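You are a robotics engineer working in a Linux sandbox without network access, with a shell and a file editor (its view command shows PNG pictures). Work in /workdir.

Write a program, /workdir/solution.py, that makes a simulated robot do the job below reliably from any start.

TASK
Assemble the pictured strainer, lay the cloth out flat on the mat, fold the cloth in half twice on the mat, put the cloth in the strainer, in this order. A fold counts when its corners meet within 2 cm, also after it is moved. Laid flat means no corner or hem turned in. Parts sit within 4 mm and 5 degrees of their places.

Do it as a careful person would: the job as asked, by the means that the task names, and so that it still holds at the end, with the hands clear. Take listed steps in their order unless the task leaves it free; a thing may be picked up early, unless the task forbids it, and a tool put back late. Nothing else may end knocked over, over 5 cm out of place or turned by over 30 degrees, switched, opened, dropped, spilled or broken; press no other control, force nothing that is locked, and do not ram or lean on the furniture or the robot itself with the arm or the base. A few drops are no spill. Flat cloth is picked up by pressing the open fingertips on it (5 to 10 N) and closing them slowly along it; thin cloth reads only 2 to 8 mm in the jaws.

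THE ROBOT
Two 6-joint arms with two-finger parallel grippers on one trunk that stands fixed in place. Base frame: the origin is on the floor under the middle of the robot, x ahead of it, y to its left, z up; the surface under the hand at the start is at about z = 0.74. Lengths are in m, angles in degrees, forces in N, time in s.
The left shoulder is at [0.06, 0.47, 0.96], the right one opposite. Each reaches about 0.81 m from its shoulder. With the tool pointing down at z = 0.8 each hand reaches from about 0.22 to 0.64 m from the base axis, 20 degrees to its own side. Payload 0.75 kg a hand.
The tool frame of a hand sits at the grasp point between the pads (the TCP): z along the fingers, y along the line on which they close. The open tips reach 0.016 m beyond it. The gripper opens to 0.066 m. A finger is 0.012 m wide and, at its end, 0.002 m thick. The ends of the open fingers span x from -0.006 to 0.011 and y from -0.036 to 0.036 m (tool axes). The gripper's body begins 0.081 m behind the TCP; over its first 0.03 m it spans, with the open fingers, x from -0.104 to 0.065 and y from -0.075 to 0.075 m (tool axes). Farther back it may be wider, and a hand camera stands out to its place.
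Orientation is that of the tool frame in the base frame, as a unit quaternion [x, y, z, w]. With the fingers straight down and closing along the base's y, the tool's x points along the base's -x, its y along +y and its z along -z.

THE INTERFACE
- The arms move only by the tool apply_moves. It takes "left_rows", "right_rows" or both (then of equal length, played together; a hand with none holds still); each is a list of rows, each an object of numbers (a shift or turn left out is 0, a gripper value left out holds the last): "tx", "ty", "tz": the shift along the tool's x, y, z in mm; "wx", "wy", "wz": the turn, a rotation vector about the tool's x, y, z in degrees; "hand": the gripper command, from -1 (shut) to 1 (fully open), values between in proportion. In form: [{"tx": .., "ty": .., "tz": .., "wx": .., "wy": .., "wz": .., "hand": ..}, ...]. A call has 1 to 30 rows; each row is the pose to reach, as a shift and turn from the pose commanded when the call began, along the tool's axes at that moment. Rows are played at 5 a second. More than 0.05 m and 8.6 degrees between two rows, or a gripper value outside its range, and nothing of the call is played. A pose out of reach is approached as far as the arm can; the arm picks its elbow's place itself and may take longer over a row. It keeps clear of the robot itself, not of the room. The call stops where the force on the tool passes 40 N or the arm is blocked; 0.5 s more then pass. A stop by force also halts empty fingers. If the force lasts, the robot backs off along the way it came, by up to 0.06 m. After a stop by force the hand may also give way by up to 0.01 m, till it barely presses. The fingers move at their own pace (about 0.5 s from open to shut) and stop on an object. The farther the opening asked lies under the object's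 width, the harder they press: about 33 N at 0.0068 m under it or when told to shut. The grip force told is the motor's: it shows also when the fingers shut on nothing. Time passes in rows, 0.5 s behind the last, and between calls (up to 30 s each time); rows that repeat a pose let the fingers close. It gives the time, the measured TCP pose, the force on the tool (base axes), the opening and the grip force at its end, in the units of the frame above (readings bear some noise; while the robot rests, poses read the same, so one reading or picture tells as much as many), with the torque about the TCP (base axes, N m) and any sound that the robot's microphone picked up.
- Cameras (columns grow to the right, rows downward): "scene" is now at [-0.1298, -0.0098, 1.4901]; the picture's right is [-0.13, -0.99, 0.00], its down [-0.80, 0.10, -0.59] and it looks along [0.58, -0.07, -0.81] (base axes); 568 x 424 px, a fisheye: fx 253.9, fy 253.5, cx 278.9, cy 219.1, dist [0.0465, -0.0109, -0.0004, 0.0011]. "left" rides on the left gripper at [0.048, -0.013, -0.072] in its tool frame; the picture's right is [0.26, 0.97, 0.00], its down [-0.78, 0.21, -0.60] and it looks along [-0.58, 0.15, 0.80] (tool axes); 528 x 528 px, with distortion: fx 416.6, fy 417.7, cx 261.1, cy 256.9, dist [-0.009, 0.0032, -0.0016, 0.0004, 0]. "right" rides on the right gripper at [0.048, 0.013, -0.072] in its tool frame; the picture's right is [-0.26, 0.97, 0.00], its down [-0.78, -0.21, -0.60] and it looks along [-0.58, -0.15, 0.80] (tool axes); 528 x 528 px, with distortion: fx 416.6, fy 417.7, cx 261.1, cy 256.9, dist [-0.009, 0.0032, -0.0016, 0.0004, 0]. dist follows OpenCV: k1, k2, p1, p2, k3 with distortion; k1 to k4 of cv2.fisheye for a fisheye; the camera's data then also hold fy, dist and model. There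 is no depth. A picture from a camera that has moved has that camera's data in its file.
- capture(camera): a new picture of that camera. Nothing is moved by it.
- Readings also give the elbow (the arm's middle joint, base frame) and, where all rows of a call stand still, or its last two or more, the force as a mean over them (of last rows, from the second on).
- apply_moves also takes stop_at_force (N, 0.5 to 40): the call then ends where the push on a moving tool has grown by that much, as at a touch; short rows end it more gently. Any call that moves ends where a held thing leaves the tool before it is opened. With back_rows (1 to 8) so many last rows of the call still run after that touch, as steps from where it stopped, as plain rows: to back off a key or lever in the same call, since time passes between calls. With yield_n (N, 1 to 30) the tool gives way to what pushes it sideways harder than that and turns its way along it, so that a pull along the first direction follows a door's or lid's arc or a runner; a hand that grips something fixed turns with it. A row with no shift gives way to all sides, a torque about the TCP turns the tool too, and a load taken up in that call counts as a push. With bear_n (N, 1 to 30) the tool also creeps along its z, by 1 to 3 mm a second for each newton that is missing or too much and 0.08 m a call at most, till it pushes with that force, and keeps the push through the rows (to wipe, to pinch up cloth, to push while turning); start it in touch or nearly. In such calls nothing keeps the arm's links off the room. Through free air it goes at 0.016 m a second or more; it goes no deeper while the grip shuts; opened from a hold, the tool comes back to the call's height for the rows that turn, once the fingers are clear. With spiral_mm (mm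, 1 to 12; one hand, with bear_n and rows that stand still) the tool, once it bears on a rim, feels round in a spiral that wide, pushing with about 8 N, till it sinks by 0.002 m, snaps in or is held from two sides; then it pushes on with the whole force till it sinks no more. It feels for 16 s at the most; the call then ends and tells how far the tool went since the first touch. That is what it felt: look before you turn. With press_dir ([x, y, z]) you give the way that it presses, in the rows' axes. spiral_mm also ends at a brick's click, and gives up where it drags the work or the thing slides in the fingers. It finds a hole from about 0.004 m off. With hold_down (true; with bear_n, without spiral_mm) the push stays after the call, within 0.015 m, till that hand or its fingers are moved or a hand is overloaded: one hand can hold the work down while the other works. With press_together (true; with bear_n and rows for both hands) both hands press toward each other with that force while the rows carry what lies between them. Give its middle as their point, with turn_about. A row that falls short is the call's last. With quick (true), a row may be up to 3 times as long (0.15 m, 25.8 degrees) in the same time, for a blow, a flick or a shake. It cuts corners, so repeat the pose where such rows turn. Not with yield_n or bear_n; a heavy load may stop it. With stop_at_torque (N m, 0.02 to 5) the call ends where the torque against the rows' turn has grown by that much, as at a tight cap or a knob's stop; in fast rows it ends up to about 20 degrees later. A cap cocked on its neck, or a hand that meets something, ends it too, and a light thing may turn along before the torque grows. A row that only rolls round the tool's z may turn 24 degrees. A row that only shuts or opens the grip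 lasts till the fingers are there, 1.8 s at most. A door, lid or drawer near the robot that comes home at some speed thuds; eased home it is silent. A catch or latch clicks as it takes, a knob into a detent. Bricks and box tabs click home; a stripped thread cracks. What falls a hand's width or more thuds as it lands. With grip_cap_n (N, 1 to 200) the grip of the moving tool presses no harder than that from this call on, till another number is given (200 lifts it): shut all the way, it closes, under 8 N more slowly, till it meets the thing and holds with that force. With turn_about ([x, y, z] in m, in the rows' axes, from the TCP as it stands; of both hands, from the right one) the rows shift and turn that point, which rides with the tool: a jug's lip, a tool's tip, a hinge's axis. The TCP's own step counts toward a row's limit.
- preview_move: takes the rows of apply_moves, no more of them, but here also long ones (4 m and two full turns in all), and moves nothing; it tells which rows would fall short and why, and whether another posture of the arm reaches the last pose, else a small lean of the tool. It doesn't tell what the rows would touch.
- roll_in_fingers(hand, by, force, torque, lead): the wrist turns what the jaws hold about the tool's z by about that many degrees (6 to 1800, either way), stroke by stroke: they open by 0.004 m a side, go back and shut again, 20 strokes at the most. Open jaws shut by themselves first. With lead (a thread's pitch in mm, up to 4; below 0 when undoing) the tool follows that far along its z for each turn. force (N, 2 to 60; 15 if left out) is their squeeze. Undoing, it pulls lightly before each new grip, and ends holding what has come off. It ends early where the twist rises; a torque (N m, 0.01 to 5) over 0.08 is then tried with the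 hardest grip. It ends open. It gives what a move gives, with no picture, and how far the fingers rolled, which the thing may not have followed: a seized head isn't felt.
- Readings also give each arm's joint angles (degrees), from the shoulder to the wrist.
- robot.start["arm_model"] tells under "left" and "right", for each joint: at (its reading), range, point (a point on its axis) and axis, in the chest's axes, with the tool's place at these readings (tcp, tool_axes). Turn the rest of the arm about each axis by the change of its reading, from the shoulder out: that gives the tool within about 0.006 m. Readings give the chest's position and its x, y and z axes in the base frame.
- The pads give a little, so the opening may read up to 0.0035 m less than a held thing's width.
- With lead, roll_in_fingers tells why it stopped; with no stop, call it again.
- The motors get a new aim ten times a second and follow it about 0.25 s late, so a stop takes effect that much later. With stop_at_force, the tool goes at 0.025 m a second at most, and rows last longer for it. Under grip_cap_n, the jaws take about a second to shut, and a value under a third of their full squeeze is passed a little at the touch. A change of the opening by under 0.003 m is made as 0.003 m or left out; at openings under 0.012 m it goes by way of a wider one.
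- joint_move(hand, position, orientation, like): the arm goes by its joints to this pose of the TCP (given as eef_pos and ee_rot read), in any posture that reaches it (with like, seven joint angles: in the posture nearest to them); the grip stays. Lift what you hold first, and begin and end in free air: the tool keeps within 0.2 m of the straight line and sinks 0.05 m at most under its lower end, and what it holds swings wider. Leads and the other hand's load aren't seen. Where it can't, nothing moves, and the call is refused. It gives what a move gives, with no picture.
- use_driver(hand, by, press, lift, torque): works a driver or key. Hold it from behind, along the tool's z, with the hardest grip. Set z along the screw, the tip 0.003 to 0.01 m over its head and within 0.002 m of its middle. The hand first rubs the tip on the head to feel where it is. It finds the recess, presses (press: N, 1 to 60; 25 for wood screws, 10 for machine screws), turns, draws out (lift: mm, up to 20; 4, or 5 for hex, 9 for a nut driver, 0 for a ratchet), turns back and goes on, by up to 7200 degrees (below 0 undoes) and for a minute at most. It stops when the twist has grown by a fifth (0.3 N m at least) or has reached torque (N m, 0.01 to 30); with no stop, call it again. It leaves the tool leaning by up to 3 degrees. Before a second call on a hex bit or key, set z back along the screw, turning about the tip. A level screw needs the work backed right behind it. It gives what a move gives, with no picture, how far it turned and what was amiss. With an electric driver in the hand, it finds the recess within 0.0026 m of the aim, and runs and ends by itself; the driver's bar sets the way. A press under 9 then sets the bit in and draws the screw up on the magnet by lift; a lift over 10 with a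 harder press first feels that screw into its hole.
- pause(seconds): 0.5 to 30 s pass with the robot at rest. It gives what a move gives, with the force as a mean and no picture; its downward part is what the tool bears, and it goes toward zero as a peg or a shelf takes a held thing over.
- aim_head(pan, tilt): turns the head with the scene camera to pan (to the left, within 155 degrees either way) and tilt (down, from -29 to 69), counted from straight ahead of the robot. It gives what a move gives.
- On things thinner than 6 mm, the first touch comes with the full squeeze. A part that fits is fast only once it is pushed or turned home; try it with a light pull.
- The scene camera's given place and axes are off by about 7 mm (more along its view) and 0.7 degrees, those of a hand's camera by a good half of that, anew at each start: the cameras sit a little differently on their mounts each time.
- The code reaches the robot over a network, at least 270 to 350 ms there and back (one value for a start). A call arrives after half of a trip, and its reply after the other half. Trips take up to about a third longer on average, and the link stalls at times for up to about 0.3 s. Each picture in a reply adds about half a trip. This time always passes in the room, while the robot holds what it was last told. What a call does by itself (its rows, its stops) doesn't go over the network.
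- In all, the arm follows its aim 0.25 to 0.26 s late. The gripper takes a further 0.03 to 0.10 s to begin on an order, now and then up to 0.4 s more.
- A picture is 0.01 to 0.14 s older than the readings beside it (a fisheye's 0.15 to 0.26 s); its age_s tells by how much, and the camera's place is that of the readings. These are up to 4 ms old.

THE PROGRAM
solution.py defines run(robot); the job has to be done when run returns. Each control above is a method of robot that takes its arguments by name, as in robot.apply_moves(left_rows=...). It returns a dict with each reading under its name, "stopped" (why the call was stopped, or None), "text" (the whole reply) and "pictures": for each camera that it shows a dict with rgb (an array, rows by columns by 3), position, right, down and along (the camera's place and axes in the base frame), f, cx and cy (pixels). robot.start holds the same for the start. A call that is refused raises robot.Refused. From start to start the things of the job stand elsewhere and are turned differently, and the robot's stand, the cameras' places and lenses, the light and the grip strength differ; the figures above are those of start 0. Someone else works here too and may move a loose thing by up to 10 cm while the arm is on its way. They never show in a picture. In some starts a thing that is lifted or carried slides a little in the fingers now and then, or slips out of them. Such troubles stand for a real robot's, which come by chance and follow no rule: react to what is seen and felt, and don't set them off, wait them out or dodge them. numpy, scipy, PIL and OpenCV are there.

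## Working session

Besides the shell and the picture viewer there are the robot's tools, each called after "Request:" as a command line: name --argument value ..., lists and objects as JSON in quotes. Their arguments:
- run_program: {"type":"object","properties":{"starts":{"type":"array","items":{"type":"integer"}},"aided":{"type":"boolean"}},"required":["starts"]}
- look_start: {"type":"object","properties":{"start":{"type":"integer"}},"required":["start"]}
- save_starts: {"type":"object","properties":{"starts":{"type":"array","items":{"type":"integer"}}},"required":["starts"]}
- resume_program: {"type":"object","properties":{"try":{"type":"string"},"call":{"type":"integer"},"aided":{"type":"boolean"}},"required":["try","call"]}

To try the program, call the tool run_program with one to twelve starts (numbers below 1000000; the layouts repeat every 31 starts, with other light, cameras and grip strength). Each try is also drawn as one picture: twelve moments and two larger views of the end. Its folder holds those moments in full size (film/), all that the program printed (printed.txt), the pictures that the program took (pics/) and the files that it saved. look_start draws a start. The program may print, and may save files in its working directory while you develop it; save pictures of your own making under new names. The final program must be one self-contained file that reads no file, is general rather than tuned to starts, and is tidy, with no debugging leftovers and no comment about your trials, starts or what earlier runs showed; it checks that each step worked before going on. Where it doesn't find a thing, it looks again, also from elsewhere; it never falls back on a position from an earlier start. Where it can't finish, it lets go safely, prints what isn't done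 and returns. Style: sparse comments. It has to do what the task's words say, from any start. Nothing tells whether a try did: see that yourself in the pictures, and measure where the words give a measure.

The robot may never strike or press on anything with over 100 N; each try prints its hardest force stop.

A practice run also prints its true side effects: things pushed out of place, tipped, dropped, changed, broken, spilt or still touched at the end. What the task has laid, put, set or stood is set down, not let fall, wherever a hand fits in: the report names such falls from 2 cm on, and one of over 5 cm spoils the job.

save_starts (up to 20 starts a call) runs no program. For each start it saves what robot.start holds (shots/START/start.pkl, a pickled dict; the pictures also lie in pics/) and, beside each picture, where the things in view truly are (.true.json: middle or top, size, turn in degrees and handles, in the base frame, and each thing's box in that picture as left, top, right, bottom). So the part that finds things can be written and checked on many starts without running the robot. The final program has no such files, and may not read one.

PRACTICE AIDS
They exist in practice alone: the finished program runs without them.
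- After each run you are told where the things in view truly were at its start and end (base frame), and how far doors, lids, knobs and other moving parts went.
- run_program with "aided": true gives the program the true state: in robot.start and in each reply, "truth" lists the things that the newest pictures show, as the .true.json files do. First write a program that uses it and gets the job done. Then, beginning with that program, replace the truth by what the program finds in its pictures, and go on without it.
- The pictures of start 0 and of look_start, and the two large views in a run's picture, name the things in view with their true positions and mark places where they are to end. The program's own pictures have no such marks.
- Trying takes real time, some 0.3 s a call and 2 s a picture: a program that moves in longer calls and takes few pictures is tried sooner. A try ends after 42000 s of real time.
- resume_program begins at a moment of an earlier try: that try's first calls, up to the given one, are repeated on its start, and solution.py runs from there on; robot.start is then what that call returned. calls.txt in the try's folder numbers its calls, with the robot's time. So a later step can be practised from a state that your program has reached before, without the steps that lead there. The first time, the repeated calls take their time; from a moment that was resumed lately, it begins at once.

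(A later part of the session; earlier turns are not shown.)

```bash
cd /workdir && cat src/60_cloth_vision.py exp/e5.py
```

```text
# ---------------------------------------------------------------- seeing the cloth

SIDE = 0.27
Corner = collections.namedtuple('Corner', 'place inward angle doubt index')


def stripes(view):
    return ramp(view.red, 0.2, 0.5) * ramp(view.blue, -0.36, -0.26) * ~view.dark


def linen(view):
    """How much each pixel looks like the cloth. Paper is told from it by being a little bluer."""
    pale = ramp(view.blue, -0.34, -0.25) * ramp(view.red, -0.07, -0.01) * ramp(view.blue, 0.03, -0.02) * ~view.dark
    plain = (pale > 0.9) & (view.red < 0.1)
    striped = plain & (blur(stripes(view), 3) > 0.02)
    if striped.sum() < 30:
        return pale
    paper = plain & (blur((view.blue - np.median(view.blue[striped]) - 0.036) * plain, 2.5) > 0)
    paper = cv2.morphologyEx(np.uint8(paper), cv2.MORPH_OPEN, disc(2))
    count, labels, stats, _ = cv2.connectedComponentsWithStats(paper)
    sheets = np.isin(labels, np.flatnonzero(stats[:, cv2.CC_STAT_AREA] > 500)) & (paper > 0)
    return pale * (1 - cv2.dilate(np.uint8(sheets), disc(3)))


def cloth_places(view):
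    """Where the scene camera shows bright, faintly striped patches on the table, the likeliest first."""
    plan = Plan([0.51, 0, TABLE + 0.015], 0.28, 0.67, 0.003)
    pale, red, light, seen = plan.map(view, linen(view), view.red, view.light)
    patch = cv2.morphologyEx(np.uint8((pale > 0.5) & (light > np.median(light[seen]) + 0.1)), cv2.MORPH_OPEN, disc(3))
    count, labels, _, middles = cv2.connectedComponentsWithStats(patch)
    lines = ramp(red - cv2.morphologyEx(red, cv2.MORPH_OPEN, disc(3)), 0.03, 0.1) * cv2.erode(patch, disc(2))
    weights = np.bincount(labels.ravel(), lines.ravel(), count)
    return [plan.place(middles[i, ::-1]) for i in np.argsort(-weights)[:2] if weights[i] > 3]


def line_through(points):
    """A point on the line that fits the points, and its direction."""
    line = cv2.fitLine(np.float32(points[:, :2] * 1000), cv2.DIST_HUBER, 2, 0.01, 0.001).ravel().astype(float)
    return at(line[2:] / 1000, points[0, 2]), at(line[:2], 0)


def crossing(a, b):
    return a[0] + a[1] * np.linalg.lstsq(np.c_[a[1], -b[1]], b[0] - a[0], rcond=None)[0][0]


class Sight:
    """The cloth's footprint as the views show it."""

    def __init__(self, views, centre, half=0.3, step=0.001):
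        self.views = views
        for view in views:
            hands = cv2.morphologyEx(np.uint8(view.dark), cv2.MORPH_OPEN, disc(6))
            view.hidden = view.hidden | (cv2.dilate(hands, disc(8)) > 0)
        self.plan = plan = Plan(centre + UP * 0.001, half, half, step)
        mask = (blur(hull(plan, views, linen), 1) > 0.5).astype(np.uint8)
        mask = cv2.morphologyEx(cv2.morphologyEx(mask, cv2.MORPH_OPEN, disc(0.002 / step)), cv2.MORPH_CLOSE, disc(0.003 / step))
        self.maps = [plan.map(view, stripes(view), view.light) for view in views]
        red, seen = np.max([(red * seen, seen) for red, _, seen in self.maps], 0)
        count, labels = cv2.connectedComponents(mask)
        weights = np.bincount(labels.ravel(), red.ravel() * mask.ravel(), count)
        mask = np.uint8((labels == np.argmax(weights)) & (mask > 0))
        contours = cv2.findContours(mask, cv2.RETR_EXTERNAL, cv2.CHAIN_APPROX_NONE)[0]
        self.mask = cv2.drawContours(mask, contours, -1, 1, -1) > 0
        self.outline = plan.place(contours[0][:, 0, ::-1]) if contours else np.zeros((0, 3))
        self.points = plan.points[self.mask]
        self.area = self.mask.sum() * (step / SIDE) ** 2
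        self.found = self.area > 0.06 and weights.max() * step ** 2 > 5e-5
        self.middle = (self.points.min(0) + self.points.max(0)) / 2 if self.found else centre
        self.whole = self.found and plan.read(cv2.erode(np.uint8(seen), disc(3), borderValue=0), self.outline).mean() > 0.995
        dbg_sight(self)  # DBG

    def inward(self, p, radius=0.03):
        near = self.points[norm(self.points[:, :2] - p[:2]) < radius]
        return unit(at(near.mean(0) - p, 0))

    def gap(self, p):
        return norm(self.outline[:, :2] - p[:2]).min()

    def walk(self, start, steps):
        return self.outline[(start + np.asarray(steps)) % len(self.outline)]

    def shading(self, p):
        """How unevenly the cloth round p is lit: little where it lies flat."""
        near = (norm(self.plan.points[..., :2] - p[:2]) < 0.022) & (cv2.erode(np.uint8(self.mask), disc(1)) > 0)
        samples = [light[near & seen & (red < 0.05)] for red, light, seen in self.maps]
        return np.mean([sample.std() for sample in samples if len(sample) > 40] or [0.1])

    def corners(self):
        """The convex corners of the outline, those most like a corner of flat cloth first."""
        out, reach = self.outline, 22
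        back, ahead = unit(np.roll(out, reach, 0) - out), unit(np.roll(out, -reach, 0) - out)
        sharpness = np.where(self.plan.read(self.mask, out + unit(back + ahead) * 0.006) > 0.5, (back * ahead).sum(1), -1)
        found = []
        for i in np.flatnonzero((sharpness >= maximum_filter1d(sharpness, 2 * reach, mode='wrap')) & (sharpness > -0.7)):
            legs = [self.walk(i, way * np.arange(6, 34)) for way in (1, -1)]
            lines = [line_through(leg) for leg in legs]
            ways = [way * np.sign(way @ (leg[-1] - leg[0])) for (_, way), leg in zip(lines, legs)]
            rough = sum(np.abs(np.cross(leg - p, way)[:, 2]).mean() for (p, way), leg in zip(lines, legs))
            angle, place = np.degrees(np.arccos(np.clip(ways[0] @ ways[1], -1, 1))), crossing(*lines)
            blunt = min(self.gap(place), 0.015)
            doubt = abs(angle - 90) / 20 + blunt / 0.004 + rough / 0.002 + min(self.shading(out[i]), 0.1) / 0.025
            found.append(Corner(place if blunt < 0.005 else out[i], unit(ways[0] + ways[1]), angle, doubt, i))
        return sorted(found, key=lambda corner: corner.doubt)

    def hems(self):
        """Pairs of corners joined by a straight edge as long as the cloth's side, the likeliest first."""
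        found = []
        for a, b in itertools.permutations(self.corners, 2):
            edge = self.walk(a.index, np.arange((b.index - a.index) % len(self.outline) + 1))
            length, along = norm(b.place - a.place), unit(b.place - a.place)
            bow = np.abs(np.cross(edge - a.place, along)[:, 2]).max()
            if abs(length - SIDE) < 0.03 and bow < 0.025:
                found.append((abs(length - SIDE) / 0.006 + bow / 0.005 + (a.doubt + b.doubt) / 2, a, b))
        return sorted(found, key=lambda hem: hem[0])

    def quad(self):
        """The crossings of four straight lines along the outline: near left, near right, far right and far left."""
        box = np.array([at(p, self.plan.z) for p in cv2.boxPoints(cv2.minAreaRect(np.float32(self.outline[:, :2])))])
        for band in (0.03, 0.012, 0.008):
            lines = []
            for a, b in zip(box, np.roll(box, -1, 0)):
                along, across = ((self.outline - a) @ np.c_[unit(b - a), np.cross(unit(b - a), UP)]).T
                near = self.outline[(np.abs(across) < band) & (np.abs(along - norm(b - a) / 2) < 0.42 * norm(b - a))]
                lines.append(line_through(np.r_[near, [a, b]]))
            box = np.array([crossing(lines[i - 1], lines[i]) for i in range(4)])
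        return np.array(sorted(box, key=lambda p: (heading(p - box.mean(0)) - 90) % 360))

    def rectangle(self):
        """The quad's corners as the outline has them, its side lengths, and how far the outline strays from it."""
        quad = self.quad()
        ends = list(zip(quad, np.roll(quad, -1, 0)))
        marks = np.concatenate([np.linspace(a, b, 60) for a, b in ends])
        distances = norm(marks[:, None, :2] - self.outline[None, :, :2])
        stray = max(distances.min(0).max(), distances.min(1).max())
        places = [corner.place for corner in self.corners]
        corners = np.array([min(places + [p], key=lambda q: norm(q - p) or 0.012) for p in quad])
        return corners, np.array([norm(b - a) for a, b in ends]), stray


def cloth_trials(robot, rig, mat, sieve, s, limit=1250):
    work = Laundry(rig, mat, sieve)
    sight = None
    DBG.update(limit=limit, hems=s)

    def attempt(step, *a):
        try:
            done = step(sight, *a)
        except Failed as e:
            dbg('TROUBLE', e); done = False
        if rig.holding:
            work.put_down()
        return done

    def report(tag, done, radius, centre=None):
        sight = work.find(work.folded if centre is None else centre, radius if done else 0.19)
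        q, sides, stray = sight.rectangle()
        dbg_cloth(tag, work, DBG['pairs'] or []); dbg('shape', done, sight.area, np.round(sides * 1000), stray)
        return sight

    for t in range(6):
        k = s + 5 * t
        VARIANT.update(way=(180, 180, 0)[k % 3], opening=(0.04, 0.05)[k // 3 % 2], release=(0, 2, 0, 1, 3)[k % 5],
                       two=(0, 1, 0, 2)[k % 4], two_opening=(0.05, 0.066, 0.04)[k // 4 % 3], two_press=(10, 6, 15, 10, 4)[k % 5], two_release=(0, 2, 1)[k // 2 % 3])
        sight = work.spread(sight)
        dbg_cloth('FLAT', work); dbg('VARIANT', s, t, VARIANT)
        done = attempt(work.fold_once)
        sight = report('FOLD1', done, 0.17)
        if done and sight.area < 0.62:
            done = attempt(work.fold_again)
            sight = report('FOLD2', done, 0.14)
            for n in range(3):
                if not done or sight.area > 0.38:
                    break
                real = n == 2 or (n == 1 and sight.area > 0.32)
                if real and DBG['t'] < limit - 250:
                    break
                style = (3, 0, 1, 4, 2)[(k + 2 * n) % 5]
                done = attempt(work.stow, style, sieve[:3, 3] + UP * MESH_HEIGHT if real else work.folded)
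                if real:
                    sight = work.look(sieve[:3, 3], 0.13)
                    dbg_cloth('STOWED', work, []); dbg('shape', done, sight.area)
                    rig.park()
                    return
                sight = report('MOVED', done, 0.14)


def run(robot):
    rig = Rig(robot)
    mat = calibrate(rig)
    note('cal', mat=mat, cams={a.name: (a.balance, a.fingers) for a in rig.arms} | {'scene': (rig.scene_balance, None)}, true_mat=np.array(truth('mat')[0]['top']))
    try:
        DBG['limit'] = 800
        sieve = assemble(rig, mat)
        note('state', sieve=sieve, mat=mat, scene=(rig.scene_error, rig.scene_balance), arms={a.name: dict(a.__dict__) for a in rig.arms})
        cloth_trials(robot, rig, mat, sieve, which(robot))
    except Overtime:
        dbg('OVERTIME')
    except Exception as e:
        dbg('FAILED', e, traceback.format_exc()); print('FAILED', e)
```

```bash
cd /workdir && cat src/50_assembly.py
```

```text
# ---------------------------------------------------------------- assembling

SQUARE_IN_HAND = np.r_[0.004, 0.008, 0.003, np.radians([4, 0.5, 2])]
IN_HAND = np.r_[0.004, 0.008, 0.003, np.radians([4, 12, 2])]
NEAR_SEAT = np.r_[0.004, 0.004, 0.004, np.radians([2, 6, 1.5])]
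# A part that is held up is tried again beside the place where its seat is seen: x and y in mm, heading in degrees.
TRIES = [(-0.3, -0.5, 0), (-1.2, -0.5, 0), (0.7, -0.5, 0), (-0.3, -1.8, 0.35), (-0.3, 1, -0.35), (-2.1, -0.5, 0), (1.6, -0.5, 0),
         (-1.2, -1.8, -0.35), (0.7, 1, 0.35)]


def finger_points(opening):
    return np.array([[x * (0.006 + 0.15 * back), side * (opening / 2 + outer * (0.002 + 0.42 * back)), TIP - back]
                     for back in np.arange(0, 0.07, 0.004) for side in (1, -1) for x in (1, -1) for outer in (0, 1)])


def plan_grasp(arm, middle, looks, thickness, depth, rolls, obstacles, tilt=0):
    """The most upright reachable tool pose astride a bar that keeps the fingers off the obstacles, and its opening."""
    best = np.inf, None, None
    for look, roll, pitch in itertools.product(looks, rolls, range(-24, 25, 6)):
        cost = abs(roll) / 8 + abs(pitch) / 12
        R = turn(toward(look) * np.radians(tilt + roll)) @ tool_down(look, pitch)
        T = pose(middle + R[:, 2] * (depth - TIP), R)
        if cost > best[0] or any(arm.reach(S, margin=4) is None for S in (T, shifted(T, UP * 0.07), backed(T, 0.09))):
            continue
        opening = thickness * (np.cos(np.radians(roll)) + abs(np.sin(np.radians(roll)))) + 0.012
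        room = min([1] + [shape.distance(S, apply(T, finger_points(opening))) for shape, S in obstacles])
        cost += 700 * max(0, 0.004 - room) + abs(arm.reach(T)[5]) / 10
        if cost < best[0]:
            best = cost, T, opening
    if best[1] is None:
        raise Failed(f'a part lies out of the {arm.name} arm\'s reach')
    return best[1:]


def squared(held):
    """A held rail's pose once its sides lie flat against the pads."""
    across = held[:3, 0] * np.sign(held[1, 0])
    R = turn(unit(np.cross(across, [0, 1, 0])) * np.arccos(np.clip(across[1], -1, 1))) @ held[:3, :3]
    return pose(apply(held, [0, 0, 0.016]) * [1, 0, 1] - R[:, 2] * 0.016, R)


def offset(shape, A, B):
    return norm(apply(A, shape.points) - apply(B, shape.points)).max()


class Assembly:
    def __init__(self, rig, mat):
        self.rig, self.mat = rig, mat
        self.dish = None
        self.filled = []
        self.loose = []
        self.notch_heading = None
        self.taken_from = None
        self.side_yaws = [-62, -92]

    def fixed(self):
        return [(DISH, self.dish)] + [(RAIL, self.dish @ seat) for seat in self.filled]

    def stand_by(self):
        self.rig.go({self.rig.left: pose([0.3, self.mat[1, 3] + 0.2, 1.0], tool_down(-65, 10))})

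    def side_views(self, target):
        """The left hand's pictures from two sides of the dish. They renew its pose while no sieve hides its rim."""
        self.side_yaws.reverse()
        views = sum((self.rig.look_at(self.rig.left, target, yaw, 15, 0.37, 0) for yaw in self.side_yaws), [])
        dish, agree = fit([DISH_RIM], views, self.dish, ON_TABLE, (0.008, 0.004, 0.002), self.fixed()[1:])
        dbg('side dish', len(views), agree, mm(difference(dish, self.dish)))  # DBG
        if agree > 0.25 and len(self.filled) < 3:
            self.dish = dish
        return views

    def close_on(self, arm, part, grasp, opening, widths):
        """Go down to the grasp and shut; returns the part's pose in the hand, or comes back up without it."""
        rig = self.rig
        rig.move(arm, backed(grasp, 0.035), width=opening)
        rig.settle([arm], 0.0012, 0.7, 3)
        if rig.move(arm, grasp, step=0.012) and (rig.settle([arm], 0.0015, 0.7, 2) or rig.arrived(arm, 0.005, 2)):
            dbg('at grasp', mm(difference(arm.tool(), grasp)), arm.width, opening)  # DBG
            rig.grip([arm], 0)
            dbg('gripped', arm.width, arm.grip_force, mm(difference(arm.tool(), grasp)))  # DBG
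            if widths[0] < arm.width < widths[1]:
                rig.holding = [arm]
                if part[2, 3] < MAT_TOP + 0.005:
                    self.taken_from = part
                return inverse(arm.tool()) @ part
            rig.grip([arm], opening)
        rig.move(arm, backed(grasp, 0.09))

    def let_go(self, arm, opening):
        self.rig.holding = []
        self.rig.grip([arm], opening)
        self.rig.move(arm, backed(arm.tool(arm.goal), 0.04), step=0.015)
        self.rig.rise(arm, 0.07, FULL_OPEN)

    def put_back(self, held, place):
        """Stand a part that did not go in where it was taken from."""
        arm = self.rig.right
        if arm.width > 0.003:
            above = shifted(place, UP * ((arm.tool(arm.goal) @ held)[2, 3] - place[2, 3]))
            if self.rig.move(arm, above @ inverse(held), step=0.025):
                self.rig.move(arm, place @ inverse(held), step=0.008)

    def measure_held(self, shapes, held, target):
        """The held part's pose in the right hand, or None if it is not seen there."""
        views, tool = self.side_views(target), self.rig.right.tool()
        best, square = (0, None), shapes == [RAIL] and self.rig.right.width < 0.0165
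        if square:
            held = squared(held)
        for slide, tilt in itertools.product((0, -0.02, 0.02), (0, -0.12, 0.12)):
            guess = tool @ pose([slide, 0, 0], turn([0, tilt, 0])) @ held
            part, agree = fit(shapes, views, guess, SQUARE_IN_HAND if square else IN_HAND, others=self.fixed())
            best = max(best, (agree, part), key=lambda b: b[0])
            if agree > 0.6:
                break
        dbg('held', best[0], best[1] is not None and mm(difference(best[1], tool @ held)))  # DBG
        return inverse(tool) @ best[1] if best[0] > 0.3 else None

    def lower_into(self, shapes, held, seat, hover):
        """Bring the held part over its seat, line it up and ease it in, or else put it back. True if it went in."""
        rig, arm = self.rig, self.rig.right
        tries = iter(TRIES)
        for _ in range(len(TRIES)):
            if not rig.move(arm, shifted(self.dish @ seat, UP * hover) @ inverse(held), step=0.03) or arm.width < 0.003:
                break
            measured = self.measure_held(shapes, held, (self.dish @ seat)[:3, 3] + UP * 0.03)
            if measured is None:
                continue
            change, held = offset(shapes[0], held, measured), measured
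            if change < 0.015:
                x, y, degrees = next(tries)
                if self.ease_in(held, self.dish @ seat @ pose([x / 1000, y / 1000, 0], spin(degrees))):
                    return True
                rig.rise(arm, hover - (arm.tool(arm.goal) @ held)[2, 3] + (self.dish @ seat)[2, 3])
        dbg('GAVE UP', arm.width)  # DBG
        self.put_back(held, self.taken_from)
        return False

    def ease_in(self, held, seat):
        """Straight down, kept in line by the readings until just above the notches. False if the part is held up."""
        rig, arm = self.rig, self.rig.right
        trim = np.zeros(6)
        for height in (0.023, 0.0195, 0.016, 0.013, 0.0105, 0.005, 0.0015, -0.001):
            goal = shifted(seat, UP * height)
            if not rig.move(arm, nudged(goal, trim) @ inverse(held), step=0.006) or arm.width < 0.003:
                return False
            error = difference(arm.tool() @ held, goal)
            dbg('eased', height, mm(error))  # DBG
            if height > 0.018:
                trim -= 0.8 * error
            elif height > 0.01:
                trim -= np.where(np.abs(error) > [0.0002, 0.0004, 1, 1, 1, 0.002], 0.7 * error, 0)
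            if 0 < height < 0.018 and error[2] > 0.003:
                return False
        if 0.0024 < error[2] < 0.0045:
            wiggle = [nudged(goal, trim + [0, y, 0, 0, 0, y * 4]) for y in (0.003, -0.003, 0)]
            rig.move(arm, *(T @ inverse(held) for T in wiggle), step=0.003)
            error = difference(arm.tool() @ held, goal)
            dbg('eased', 'wiggled', mm(error))  # DBG
        return error[2] < 0.003 and arm.width > 0.003

    def inspect(self, shapes, seat):
        """Where the released part is seen (None if not near its seat), and whether it sits in the seat."""
        views = self.side_views((self.dish @ seat)[:3, 3] + UP * 0.02)
        for x, z in ((0, 0), (0, 0.008), (0.012, 0.008), (-0.012, 0.008)):
            part, agree = fit(shapes, views, shifted(self.dish @ seat, [x, 0, z]), NEAR_SEAT, others=self.fixed())
            if agree > 0.35:
                break
        dbg('inspect', agree, mm(difference(part, self.dish @ seat)), offset(shapes[0], part, self.dish @ seat))  # DBG
        return (part, offset(shapes[0], part, self.dish @ seat) < 0.0035) if agree > 0.35 else (None, False)

    # ------------------------------------------------------------ rails

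    def survey(self):
        rig = self.rig
        rig.park()
        self.dish, views = find_dish(rig, self.filled)
        for yaw, shift in ((-90, 0.0), (90, 0.05)):
            views += rig.look_at(rig.right, [0.65, self.dish[1, 3] + shift, TABLE], yaw, -15, 0.42, -0.2)
        self.loose = sorted(rails_on_table(views, self.dish, self.mat, 3 - len(self.filled), self.fixed()), key=lambda T: T[0, 3])
        if len(self.loose) + len(self.filled) < 3:
            rig.park(rig.right)
            views = views[:1] + self.side_views(self.dish[:3, 3] + UP * 0.05)
            fallen = rail_on_dish(views, self.dish, self.mat, self.fixed() + [(RAIL, T) for T in self.loose])
            self.loose[:0] = [] if fallen is None else [fallen]
        dbg('true rails', [(t['centre'], t['yaw']) for t in truth('bearer rail') or []])  # DBG

    def take_rail(self, rail):
        """Pick the rail up; returns its pose in the hand, or None."""
        rig, arm = self.rig, self.rig.right
        obstacles = self.fixed() + [(RAIL, T) for T in self.loose]

        def plan(rail):
            look = wrap(heading(rail[:, 0]), 180) - 90
            tilt = np.degrees(np.arctan2(np.cross(UP, rail[:3, 2]) @ toward(look), rail[2, 2]))
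            return plan_grasp(arm, apply(rail, [0, 0, 0.016]), [look], 0.016, 0.0085, range(-44, 45, 4), obstacles, 0.6 * tilt)

        rig.go({arm: backed(plan(rail)[0], 0.09)})
        spread, least = (ON_TABLE, 0.4) if rail[2, 3] < TABLE + 0.003 else (NEAR_SEAT, 0.1)
        seen, agree = fit([RAIL], [rig.look(arm)], rail, spread, (0.008, 0.004, 0.002), obstacles)
        dbg('rail again', agree, mm(difference(seen, rail)))  # DBG
        if agree < least:
            return None
        grasp, opening = plan(seen)
        dbg('grasp', grasp[:3, 3], grasp[:3, 2], opening)  # DBG
        held = self.close_on(arm, seen, grasp, opening, (0.011, 0.025))
        if held is None:
            return None
        if arm.width > 0.0165 and grasp[2, 2] > -0.9:
            # Caught by its edges at a slant: stand it where the hand can take it from above.
            nearer = shifted(grasp, [min(0, max(self.dish[0, 3] + 0.27 - seen[0, 3], -0.08)), 0, 0])
            rig.move(arm, shifted(grasp, UP * 0.008), shifted(nearer, UP * 0.008), nearer, step=0.01)
        elif rig.rise(arm, max(TABLE + 0.072 - seen[2, 3], 0.035)):
            return squared(held) if arm.width < 0.0165 else held

    def place_rail(self, seat):
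        rig, rail = self.rig, None
        for _ in range(8):
            dbg_time()  # DBG
            if rail is None:
                if not self.loose:
                    self.survey()
                if not self.loose:
                    continue
                rail = self.loose.pop(0)
            self.stand_by()
            held, rail = self.take_rail(rail), None
            went_in = held is not None and self.lower_into([RAIL], held, seat, 0.034)
            if rig.holding:
                self.let_go(rig.right, 0.03)
            if went_in:
                rail, done = self.inspect([RAIL], seat)
                if done:
                    self.filled.append(seat)
                    return
            if rail is None:
                self.loose = []
        raise Failed('a rail could not be set into its notches')

    # ------------------------------------------------------------ sieve

    def ground(self, p):
        return MAT_TOP if square_distance(self.mat, p) < MAT_HALF else TABLE

    def sight_sieve(self, arm, place, distance=0.36):
        for _ in range(2):
            views = self.rig.look_at(arm, at(place, 0.776), arm.bearing(place), -18, distance, -0.2)
            sieve = find_sieve(views, place, self.ground(place)) if views else None
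            if sieve is None or norm(sieve[:2, 3] - place[:2]) < 0.06:
                break
            place = sieve[:3, 3]
        return sieve

    def notch_side(self, sieve):
        """The sieve's pose with the notched walls on its y axis."""
        options, views = [sieve, sieve @ pose([0, 0, 0], spin(90))], []
        for yaw in (45, 80, 15):
            look = yaw + heading(sieve[:, 0])
            views += self.rig.look_at(self.rig.left, sieve[:3, 3] - toward(look) * 0.08, look, 12, 0.33, 0)
            contrasts = [notch_contrast(views, T) for T in options]
            dbg('notches', len(views), contrasts)  # DBG
            if abs(contrasts[0] - contrasts[1]) > 0.15:
                break
        return options[int(np.argmax(contrasts))]

    def take_sieve(self, arm, sieve, wall):
        """Grip the middle of a wall (its heading from the sieve's x); returns the sieve's pose in the hand, or None."""
        def plan(sieve):
            looks = heading(sieve[:, 0]) + wall + np.array([90, -90])
            return plan_grasp(arm, apply(sieve, toward(wall) * 0.1045 + UP * 0.026), looks, 0.012, 0.01, [0], [])

        self.rig.go({arm: backed(plan(sieve)[0], 0.1)})
        seen, agree = fit([SIEVE_RIM], [self.rig.look(arm)], sieve, ON_TABLE, (0.006, 0.003, 0.002))
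        dbg('sieve again', agree, mm(difference(seen, sieve)))  # DBG
        return self.close_on(arm, seen, *plan(seen), (0.003, 0.011)) if agree > 0.4 else None

    def fetch_sieve(self, place):
        """The left hand stands the sieve on the mat, where the right hand reaches it, with its notches along y."""
        rig, arm = self.rig, self.rig.left
        for shift in (0.33, 0.1, 0.5) if self.notch_heading is None else (0.05, 0.33, 0.5):
            sieve = self.sight_sieve(arm, self.mat[:3, 3] + [-0.06, shift, 0], 0.42)
            if sieve is not None:
                break
        else:
            return False
        if self.notch_heading is None:
            sieve = self.notch_side(sieve)
            rig.rise(arm, 0.06)
        elif abs(wrap(heading(sieve[:, 0]) - self.notch_heading, 180)) > 45:
            sieve = sieve @ pose([0, 0, 0], spin(90))
        if norm(apply(sieve, [0, 0.1, 0]) - arm.shoulder) > norm(apply(sieve, [0, -0.1, 0]) - arm.shoulder) or sieve[1, 1] < -0.8:
            sieve = sieve @ pose([0, 0, 0], spin(180))
        held = self.take_sieve(arm, sieve, 90)
        if held is None:
            return False
        start, high = arm.tool(arm.goal) @ held, MAT_TOP + 0.035
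        clear = at([place[0, 3], self.mat[1, 3] + 0.03], high)
        turns = [pose(clear, spin(a)) for a in np.linspace(heading(start[:, 0]), heading(place[:, 0]), 5)]
        route = [shifted(start, UP * 0.04)] + turns + [shifted(place, UP * 0.035)]
        carried = rig.move(arm, *(T @ inverse(held) for T in route), step=0.025)
        dbg('carried', carried, arm.width, mm(difference(arm.tool(), arm.tool(arm.goal))))  # DBG
        self.notch_heading = heading((arm.tool() @ held)[:, 0])
        if carried:
            rig.move(arm, place @ inverse(held), step=0.007, force=-2 * UP)
        self.let_go(arm, 0.026)
        return carried

    def place_sieve(self):
        rig, arm = self.rig, self.rig.right
        middle = self.mat[:3, 3]
        place = pose([middle[0] - 0.065, np.clip(0, middle[1] - 0.05, middle[1] + 0.05), MAT_TOP], self.dish[:3, :3])
        sieve = None
        for _ in range(8):
            dbg_time()  # DBG
            if sieve is None:
                rig.park()
                if not self.fetch_sieve(place):
                    continue
                rig.park(rig.left)
                sieve = self.sight_sieve(arm, place[:3, 3])
                if sieve is None:
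                    continue
            else:
                self.stand_by()
            held, sieve = self.take_sieve(arm, sieve, 180), None
            if held is None:
                continue
            if rig.rise(arm, TABLE + 0.095 - (arm.tool() @ held)[2, 3]):
                self.lower_into([SIEVE, SIEVE_RIM], held, SIEVE_SEAT, 0.04)
            self.let_go(arm, 0.024)
            sieve, done = self.inspect([SIEVE, SIEVE_RIM], SIEVE_SEAT)
            if done:
                return
        raise Failed('the sieve could not be set on the rails')


def assemble(rig, mat):
    """Returns the sieve's pose."""
    work = Assembly(rig, mat)
    for seat in RAIL_SEATS:
        work.place_rail(seat)
    work.place_sieve()
    rig.park()
    return work.dish @ SIEVE_SEAT
```

```bash
cd /workdir && cat src/85_dbg.py src/40_parts.py build.py
```

```text
# ---- debugging (development builds only)
import pickle, time, os, traceback
DBG = dict(hems=0, limit=1e9, calls=[], notes=[], t=0.0, truth={}, n=0, pics=0, file=None, draw=os.environ.get('DRAW'))
np.set_printoptions(suppress=True, precision=4, linewidth=200)


def dbg(*a):
    if DBG['file'] is None:
        DBG['file'] = open(os.environ.get('DBGLOG', 'dbg.txt'), 'w')
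    print(f"[{DBG['n']} {DBG['t']:.0f}s p{DBG['pics']}]", *[np.round(x, 4) if isinstance(x, (float, np.ndarray)) else x for x in a], file=DBG['file'], flush=True)


def note(tag, **k):
    DBG['notes'].append((tag, DBG['n'], k))


def dbg_view(view):
    view.index = DBG['pics']
    note('view', index=view.index, T=view.T, arm=view.arm.name if view.arm else None, cloth=DBG['truth'].get('cloth'))


def dbg_play(rig, paths, forces, last):
    if rig.stopped:
        dbg('STOPPED', rig.stopped)
    for arm in paths:
        if last:
            note('play', arm=arm.name, goal=arm.goal, q=arm.q, aim=arm.aim, way=arm.way, bias=arm.bias, n=len(paths[arm]), force=(forces or {}).get(arm), T=arm.tool(), G=arm.tool(arm.goal), width=arm.width)


def dbg_fit(pairs, T, seen, agree):
    if DBG['draw']:
        ims = {}
        for (shape, view), e in zip(pairs, seen):
            k = 3 if view.fisheye else 1.5
            if view not in ims:
                ims[view] = cv2.resize(np.ascontiguousarray(view.raw[..., ::-1]), None, fx=k, fy=k, interpolation=cv2.INTER_CUBIC)
            for pts, col in ((shape.outline(view, T)[1], (255, 0, 0)), (e[1], (0, 0, 255))):
                for u in pts:
                    cv2.circle(ims[view], tuple(int(x) for x in np.clip(((u + .5) * k - .5) * 8, -9999, 99999)), 9, col, -1, cv2.LINE_AA, 3)
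        DBG['fits'] = DBG.get('fits', 0) + 1
        for view, im in ims.items():
            cv2.putText(im, f'{agree:.2f}', (5, 40), 0, 0.8, (0, 255, 255), 2)
            cv2.imwrite(f"{DBG['draw']}/fit_{DBG['fits']:03d}_{view.index:03d}.png", im)


def mm(d):
    return np.round(np.asarray(d) * ([1000] * 3 + [57.3] * 3)[:np.shape(d)[-1]], 1)


def dbg_image(name, im):
    if DBG['draw']:
        cv2.imwrite(f"{DBG['draw']}/{name}_{DBG['pics']:03d}.png", im)


def truth(name):
    return DBG['truth'].get(name)


class Recorder:
    def __init__(s, robot):
        s.robot, s.start, s.Refused = robot, robot.start, robot.Refused
        s.keep(robot.start)

    def keep(s, r):
        DBG['t'] = r.get('time_s', DBG['t'])
        names = {t['name'] for t in r.get('truth') or []}
        for n in names:
            DBG['truth'][n] = [t for t in r['truth'] if t['name'] == n]

    def __getattr__(s, name):
        def call(**k):
            try:
                r = getattr(s.robot, name)(**k)
            except s.Refused as e:
                DBG['calls'].append((name, k, str(e))); dbg('REFUSED', name, e)
                raise
            DBG['n'] += 1; DBG["pics"] += len(r.get("pictures", {})); s.keep(r)
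            DBG['calls'].append((name, k, {a: (b if a != 'pictures' else {c: {x: y for x, y in p.items() if x != 'rgb'} for c, p in b.items()}) for a, b in r.items()}))
            if 'sound' in r['text'] or 'heard' in r['text']:
                dbg('SOUND', [l for l in r['text'].split('\n') if 'sound' in l or 'heard' in l])
            return r
        return call


def recorded(fn):
    def run(robot):
        t0 = time.process_time()
        try:
            fn(Recorder(robot))
        except BaseException:
            dbg(traceback.format_exc())
            raise
        finally:
            dbg('cpu', time.process_time() - t0)
            if not os.environ.get('DBGLOG'):
                pickle.dump((robot.start, DBG['calls'], DBG['notes']), open('log.pkl', 'wb'))
    return run



def last_force(arm):
    return [c for c in DBG['calls'] if not isinstance(c[2], str)][-1][2].get(arm.name + '_ft_force')


def dbg_sight(s):
    note('sight', views=[v.index for v in s.views], centre=s.plan.points[s.plan.shape[0] // 2, s.plan.shape[1] // 2], cloth=DBG['truth'].get('cloth'))
    if DBG['draw']:
        ims = []
        for v in s.views:
            rgb, seen = s.plan.map(v, v.rgb)
            im = np.ascontiguousarray(np.uint8(np.clip(rgb * seen[..., None], 0, 255))[..., ::-1])
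            c = np.round(s.plan.cell(s.outline)).astype(int)
            im[c[:, 0], c[:, 1]] = (255, 0, 0)
            ims.append(im[::-1, ::-1])
        cv2.imwrite(f"{DBG['draw']}/sight_{DBG['pics']:03d}.png", np.hstack(ims))


SIGS = {0: (.275, .09, 1.066), 1: (.363, .208, 1.044), 2: (.418, .251, .985), 3: (.281, .069, 1.068), 4: (.328, .13, .984), 5: (.343, .087, 1.006), 6: (.333, .12, 1.039), 7: (.328, .132, 1.026), 8: (.275, .091, 1.062), 9: (.324, .144, 1.061), 10: (.336, .111, 1.033), 11: (.355, .221, 1.027), 12: (.374, .239, .985), 13: (.322, .146, 1.0), 14: (.321, .15, 1.04), 15: (.261, .126, 1.073)}


def which(robot):
    return min(SIGS, key=lambda s: norm(np.array(SIGS[s]) - robot.start['left_eef_pos']))


def true_corners(mat):
    c = np.array(truth('cloth')[0]['own_corners'])
    return apply(mat, c - truth('mat')[0]['top'])


def show(tag, mat):
    c = true_corners(mat)
    dbg(tag, 'open', truth('cloth')[0]['lies_open'], 'top', truth('cloth')[0]['top_z'], np.round((c - [0, mat[1, 3], MAT_TOP]) * 1000).astype(int).tolist(),
        'sides', np.round(norm(c - np.roll(c, -1, 0)) * 1000).astype(int))
    return c


def restore(robot):
    import zlib, base64
    states = pickle.loads(zlib.decompress(base64.b64decode(STATES)))
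    st = states[min(states, key=lambda k: abs(k - robot.start['time_s']))]
    rig = Rig.__new__(Rig)
    rig.robot, rig.stopped, rig.holding = robot, None, []
    rig.left, rig.right = rig.arms = Arm.__new__(Arm), Arm.__new__(Arm)
    rig.scene_error, rig.scene_balance = st['scene']
    for arm, name in zip(rig.arms, ('left', 'right')):
        arm.lens = (np.array([417., 417.]), np.array([261., 257.]))
        arm.__dict__.update(st['arms'][name])
    rig.rest(0.5)
    for arm in rig.arms:
        arm.goal, arm.lost = arm.q, True
    DBG['truth'] = {**st['truth'], **DBG['truth']}
    dbg('restored', st['start'])
    note('cal', mat=st['mat'], cams={a.name: (a.balance, a.fingers) for a in rig.arms} | {'scene': (rig.scene_balance, None)}, true_mat=np.array(truth('mat')[0]['top']))
    return rig, st['mat'], st['sieve']



def dbg_cloth(tag, work, pairs=None):
    if not truth('cloth'):
        return
    c = true_corners(work.mat)
    DBG['corners'] = c
    if pairs is None:
        return show(tag, work.mat)
    dbg(tag, 'open', truth('cloth')[0]['lies_open'], 'gaps', [(mm(c[a] - c[b]).round().astype(int).tolist(), int(round((c[a, 2] - MAT_TOP) * 1000))) for a, b in pairs],
        'most', int(1000 * norm(c[:, None] - c[None]).max()), mm(c - [0, work.mat[1, 3], MAT_TOP]).round().astype(int).tolist())


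def dbg_ids(work, p, count=1):
    return np.argsort(norm(true_corners(work.mat)[:, :2] - p[:2]))[:count].tolist() if truth('cloth') else [0] * count


def dbg_off(work, p):
    return int(1000 * norm(true_corners(work.mat)[:, :2] - p[:2]).min()) if truth('cloth') else -1


def dbg_widths(work):
    return [round(arm.width * 1000, 1) for arm in work.rig.arms]


class Overtime(Exception):
    pass


def dbg_time():
    if DBG['t'] > DBG['limit']:
        raise Overtime


def dbg_pairs(work, crease, closing):
    """Each corner on one side of the crease with the corner nearest to its mirror image."""
    if not truth('cloth'):
        return []
    c, n = true_corners(work.mat), toward(closing)
    side = (c - crease) @ n
    order = np.argsort(side)
    mirror = c - 2 * side[:, None] * n
    a, b = order[:2]; p, q = order[2:]
    return [(a, p), (b, q)] if norm(mirror[a] - c[p]) + norm(mirror[b] - c[q]) < norm(mirror[a] - c[q]) + norm(mirror[b] - c[p]) else [(a, q), (b, p)]


# ---------------------------------------------------------------- the parts of the strainer

def mirrored(*boxes):
    """The boxes and their mirror images in y."""
    return list(boxes) + [[(a[0], -b[1], a[2]), (b[0], -a[1], b[2])] for a, b in boxes]


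def frame(outer, inner, low, high):
    return mirrored([(-outer, inner, low), (outer, outer, high)]) + [
        [(inner, -outer, low), (outer, outer, high)], [(-outer, -outer, low), (-inner, outer, high)]]


def off_notches(p):
    return (np.abs(p[:, :2]).min(1) < 100) & ((np.abs(p[:, 0]) > 100) | (np.abs(wrap(p[:, 0], 75)) > 13))


def lit_blue(view):
    return blueness(view) + view.light


def lit_wood(view):
    return 0.5 * woodiness(view) + view.light


# Each part's origin is in the middle of its underside. Rails and notches run along y.
DISH = Shape(frame(120, 113, 0, 50), blueness)
DISH_RIM = Shape([[(-120, -120, 47.5), (120, 120, 48)], [(-118, -118, 48), (118, 118, 50)]], lit_blue, off_notches)
RAIL = Shape([[(-8, -136, 8), (8, 136, 24)]] + mirrored([(-8, 122, 0), (8, 136, 8)], [(-8, 110, 24), (8, 136, 34)]), woodiness)
SIEVE = Shape(frame(108, 101, 0, 36), woodiness, lambda p: (np.abs(p[:, :2]).max(1) > 107) & ((p[:, 2] > 1) | off_notches(p)))
SIEVE_RIM = Shape(frame(108, 101, 35.5, 36), lit_wood, lambda p: (p[:, 2] > 35.9) & (np.abs(p[:, :2]).max(1) < 102))
RAIL_SEATS = [pose([x, 0, 0.034]) for x in (-0.075, 0, 0.075)]
SIEVE_SEAT = pose([0, 0, 0.051])
MESH_HEIGHT = 0.011
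ASKEW = np.r_[0.01, 0.01, 0.01, np.radians([8, 8, 4])]


def dish_in(views, centre, half_x, half_y):
    plan = Plan(at(centre, TABLE + 0.04), half_x, half_y, 0.004)
    image = cv2.morphologyEx(hull(plan, views, blueness), cv2.MORPH_CLOSE, disc(5))
    bands = [(1, 0, 116, 0, 116), (-0.4, 128, 148, 0, 116), (-0.4, 0, 116, 128, 148)]
    return best_pose(plan, *search(plan, image, bands, range(-42, 45, 3)))


def find_dish(rig, rails):
    """The dish's pose, and a picture from above it. The rails are those seated on it."""
    for tilt in (45, 52):
        rig.take(rig.robot.aim_head(pan=0, tilt=tilt))
        T, score = dish_in([rig.look()], [0.48, -0.2], 0.26, 0.5)
        if score > 0.3:
            views = rig.look_at(rig.right, at(T[:3, 3], 0.79), 0, -18, 0.37, -0.2)
            guesses = [shifted(T, [dx, 0, 0]) for dx in ((0, -0.03, 0.03, -0.06, 0.06) if rails else (0,))]
            T, agree = max((fit([DISH_RIM], views, S, ON_TABLE, (0.02, 0.01, 0.004, 0.002), [(RAIL, S @ seat) for seat in rails])
                            for S in guesses), key=lambda found: found[1])
            dbg('dish', score, agree, T[:3, 3], heading(T[:, 0]), truth('stoneware dish'))  # DBG
            if agree > 0.4:
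                return T, views
            rig.park(rig.right)
    raise Failed('the dish was not found')


def rail_guesses(views, plan, alike, allowed, least):
    """Poses at which a long wooden bar shows at the plan's height, with their scores, the likeliest first."""
    image = hull(plan, views, woodiness, alike)
    dbg_image(f'rails{plan.z:.3f}', np.uint8(image * 255))  # DBG
    bands = [(1, 0, 5, 0, 132), (-0.5, 14, 20, 0, 132), (-0.2, 0, 6, 142, 156)]
    score, angle = search(plan, image, bands, np.arange(-90, 90, 1.5))
    score[~allowed | (plan.points[..., 0] < 0.25)] = 0
    while score.max() > least:
        T, value = best_pose(plan, score, angle, plan.z - 0.018)
        score[np.all(np.abs(apply(inverse(T), plan.points)[..., :2]) < [0.014, 0.2], -1)] = 0
        yield T, value


def square_distance(T, points):
    return np.abs(apply(inverse(T), points)[..., :2]).max(-1)


def rails_on_table(views, dish, mat, count, others):
    plan = Plan([0.58, dish[1, 3], TABLE + 0.018], 0.42, 0.42, 0.002)
    rails = []
    guesses = rail_guesses(views, plan, [(MAT, mat)], square_distance(dish, plan.points) > 0.125, 0.45)
    for T, score in itertools.islice(guesses, count + 3):
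        T, agree = fit([RAIL], views, T, ON_TABLE, (0.008, 0.004, 0.002), others + [(RAIL, S) for S in rails])
        dbg('rail', score, agree, T[:3, 3], heading(T[:, 0]))  # DBG
        if agree > 0.3 and square_distance(dish, apply(T, RAIL.points)).min() > 0.112:
            rails.append(T)
        if len(rails) == count:
            break
    return rails


def rail_on_dish(views, dish, mat, others):
    """A rail that has fallen on the dish, or None."""
    best = 0.85, None
    for height in (0.046, 0.058, 0.034, 0.022):
        plan = Plan(dish[:3, 3] + UP * (height + 0.018), 0.3, 0.3, 0.002)
        guesses = rail_guesses(views, plan, [(MAT, mat)] + others[1:], square_distance(dish, plan.points) < 0.19, 0.25)
        for T, score in itertools.islice(guesses, 2):
            T, agree = fit([RAIL], views, T, ASKEW, (0.016, 0.012, 0.008, 0.004, 0.002), others)
            dbg('fallen', height, score, agree, T[:3, 3], heading(T[:, 0]), T[:3, 2])  # DBG
            best = max(best, (score + agree, T), key=lambda found: found[0])
    return best[1]


def find_sieve(views, centre, z, half=0.3):
    """The sieve's pose, up to a quarter turn, where it stands at height z."""
    plan = Plan(at(centre, z + 0.036), half, half, 0.002)
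    light, wood, seen = plan.map(views[0], views[0].light, woodiness(views[0]))
    ridge = ramp(light - cv2.morphologyEx(light, cv2.MORPH_ERODE, disc(4)), 0.1, 0.5) * wood * seen
    bands = [(0.5, 101, 108, 0, 104), (0.5, 0, 104, 101, 108), (-0.5, 0, 85, 0, 85)]
    T, score = best_pose(plan, *search(plan, ridge, bands, np.arange(-45, 45, 1.5)), z)
    T, agree = fit([SIEVE_RIM], views, T, ON_TABLE, (0.006, 0.003, 0.002))
    dbg_image('sieve', np.uint8(ridge * 255))  # DBG
    dbg('sieve', score, agree, T[:3, 3], heading(T[:, 0]), truth('strainer'))  # DBG
    return T if score > 0.3 and agree > 0.5 else None


def notch_contrast(views, sieve):
    """How much darker or less wooden the notches' places are than the wall beside them, on the walls at +y and -y."""
    values = [0.0]
    for view, side in itertools.product(views, (1, -1)):
        if side * apply(inverse(sieve), view.eye)[1] < 0.16:
            continue
        for x in (-75, 0, 75):
            spots = [[[x + dx + fine, 108 * side, z] for fine in (-3, 0, 3) for z in (2.5, 4, 5.5)] for dx in (0, -17, 17)]
            pixels = view.project(apply(sieve, np.array(spots) / 1000))
            if view.sample(~view.hidden, pixels).min() > 0.99:
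                notch, before, after = view.sample(view.light + 2 * view.red, pixels).mean(1)
                values.append(min(before, after) - notch)
    return np.median(values[1:] or values)
"""build.py MAIN [final | RUN:CALL...]: concatenates src/ with the given main into solution.py; starts embed stored calibrations"""
import sys,glob,re,pickle,zlib,base64
main=sys.argv[1]; final=sys.argv[2:]==['final']
parts=[f for f in sorted(glob.glob('/workdir/src/[0-8]*.py')) if not(final and 'dbg' in f)]+main.split('+')
s=''.join(open(f).read() for f in parts)
if final: s=''.join(l for l in s.splitlines(True) if not l.rstrip().endswith('# DBG')); s=re.sub(r'\n{4,}','\n\n\n',s).rstrip()+'\n'
else:
    states={}
    for spec in sys.argv[2:]:
        run,call=spec.split(':'); t=[float(l.split()[1]) for l in open(f'/workdir/runs/{run}/calls.txt') if l.split()[0]==call][0]
        states[t]=pickle.load(open(f"/workdir/state/{re.search(r'start([0-9]+)',run)[1]}.pkl",'rb'))[1]
    s+='\n\nrun = recorded(run)\nSTATES = '+repr(base64.b64encode(zlib.compress(pickle.dumps(states))).decode())+'\n'
open('/workdir/solution.py','w').write(s); compile(s,'solution.py','exec')
```

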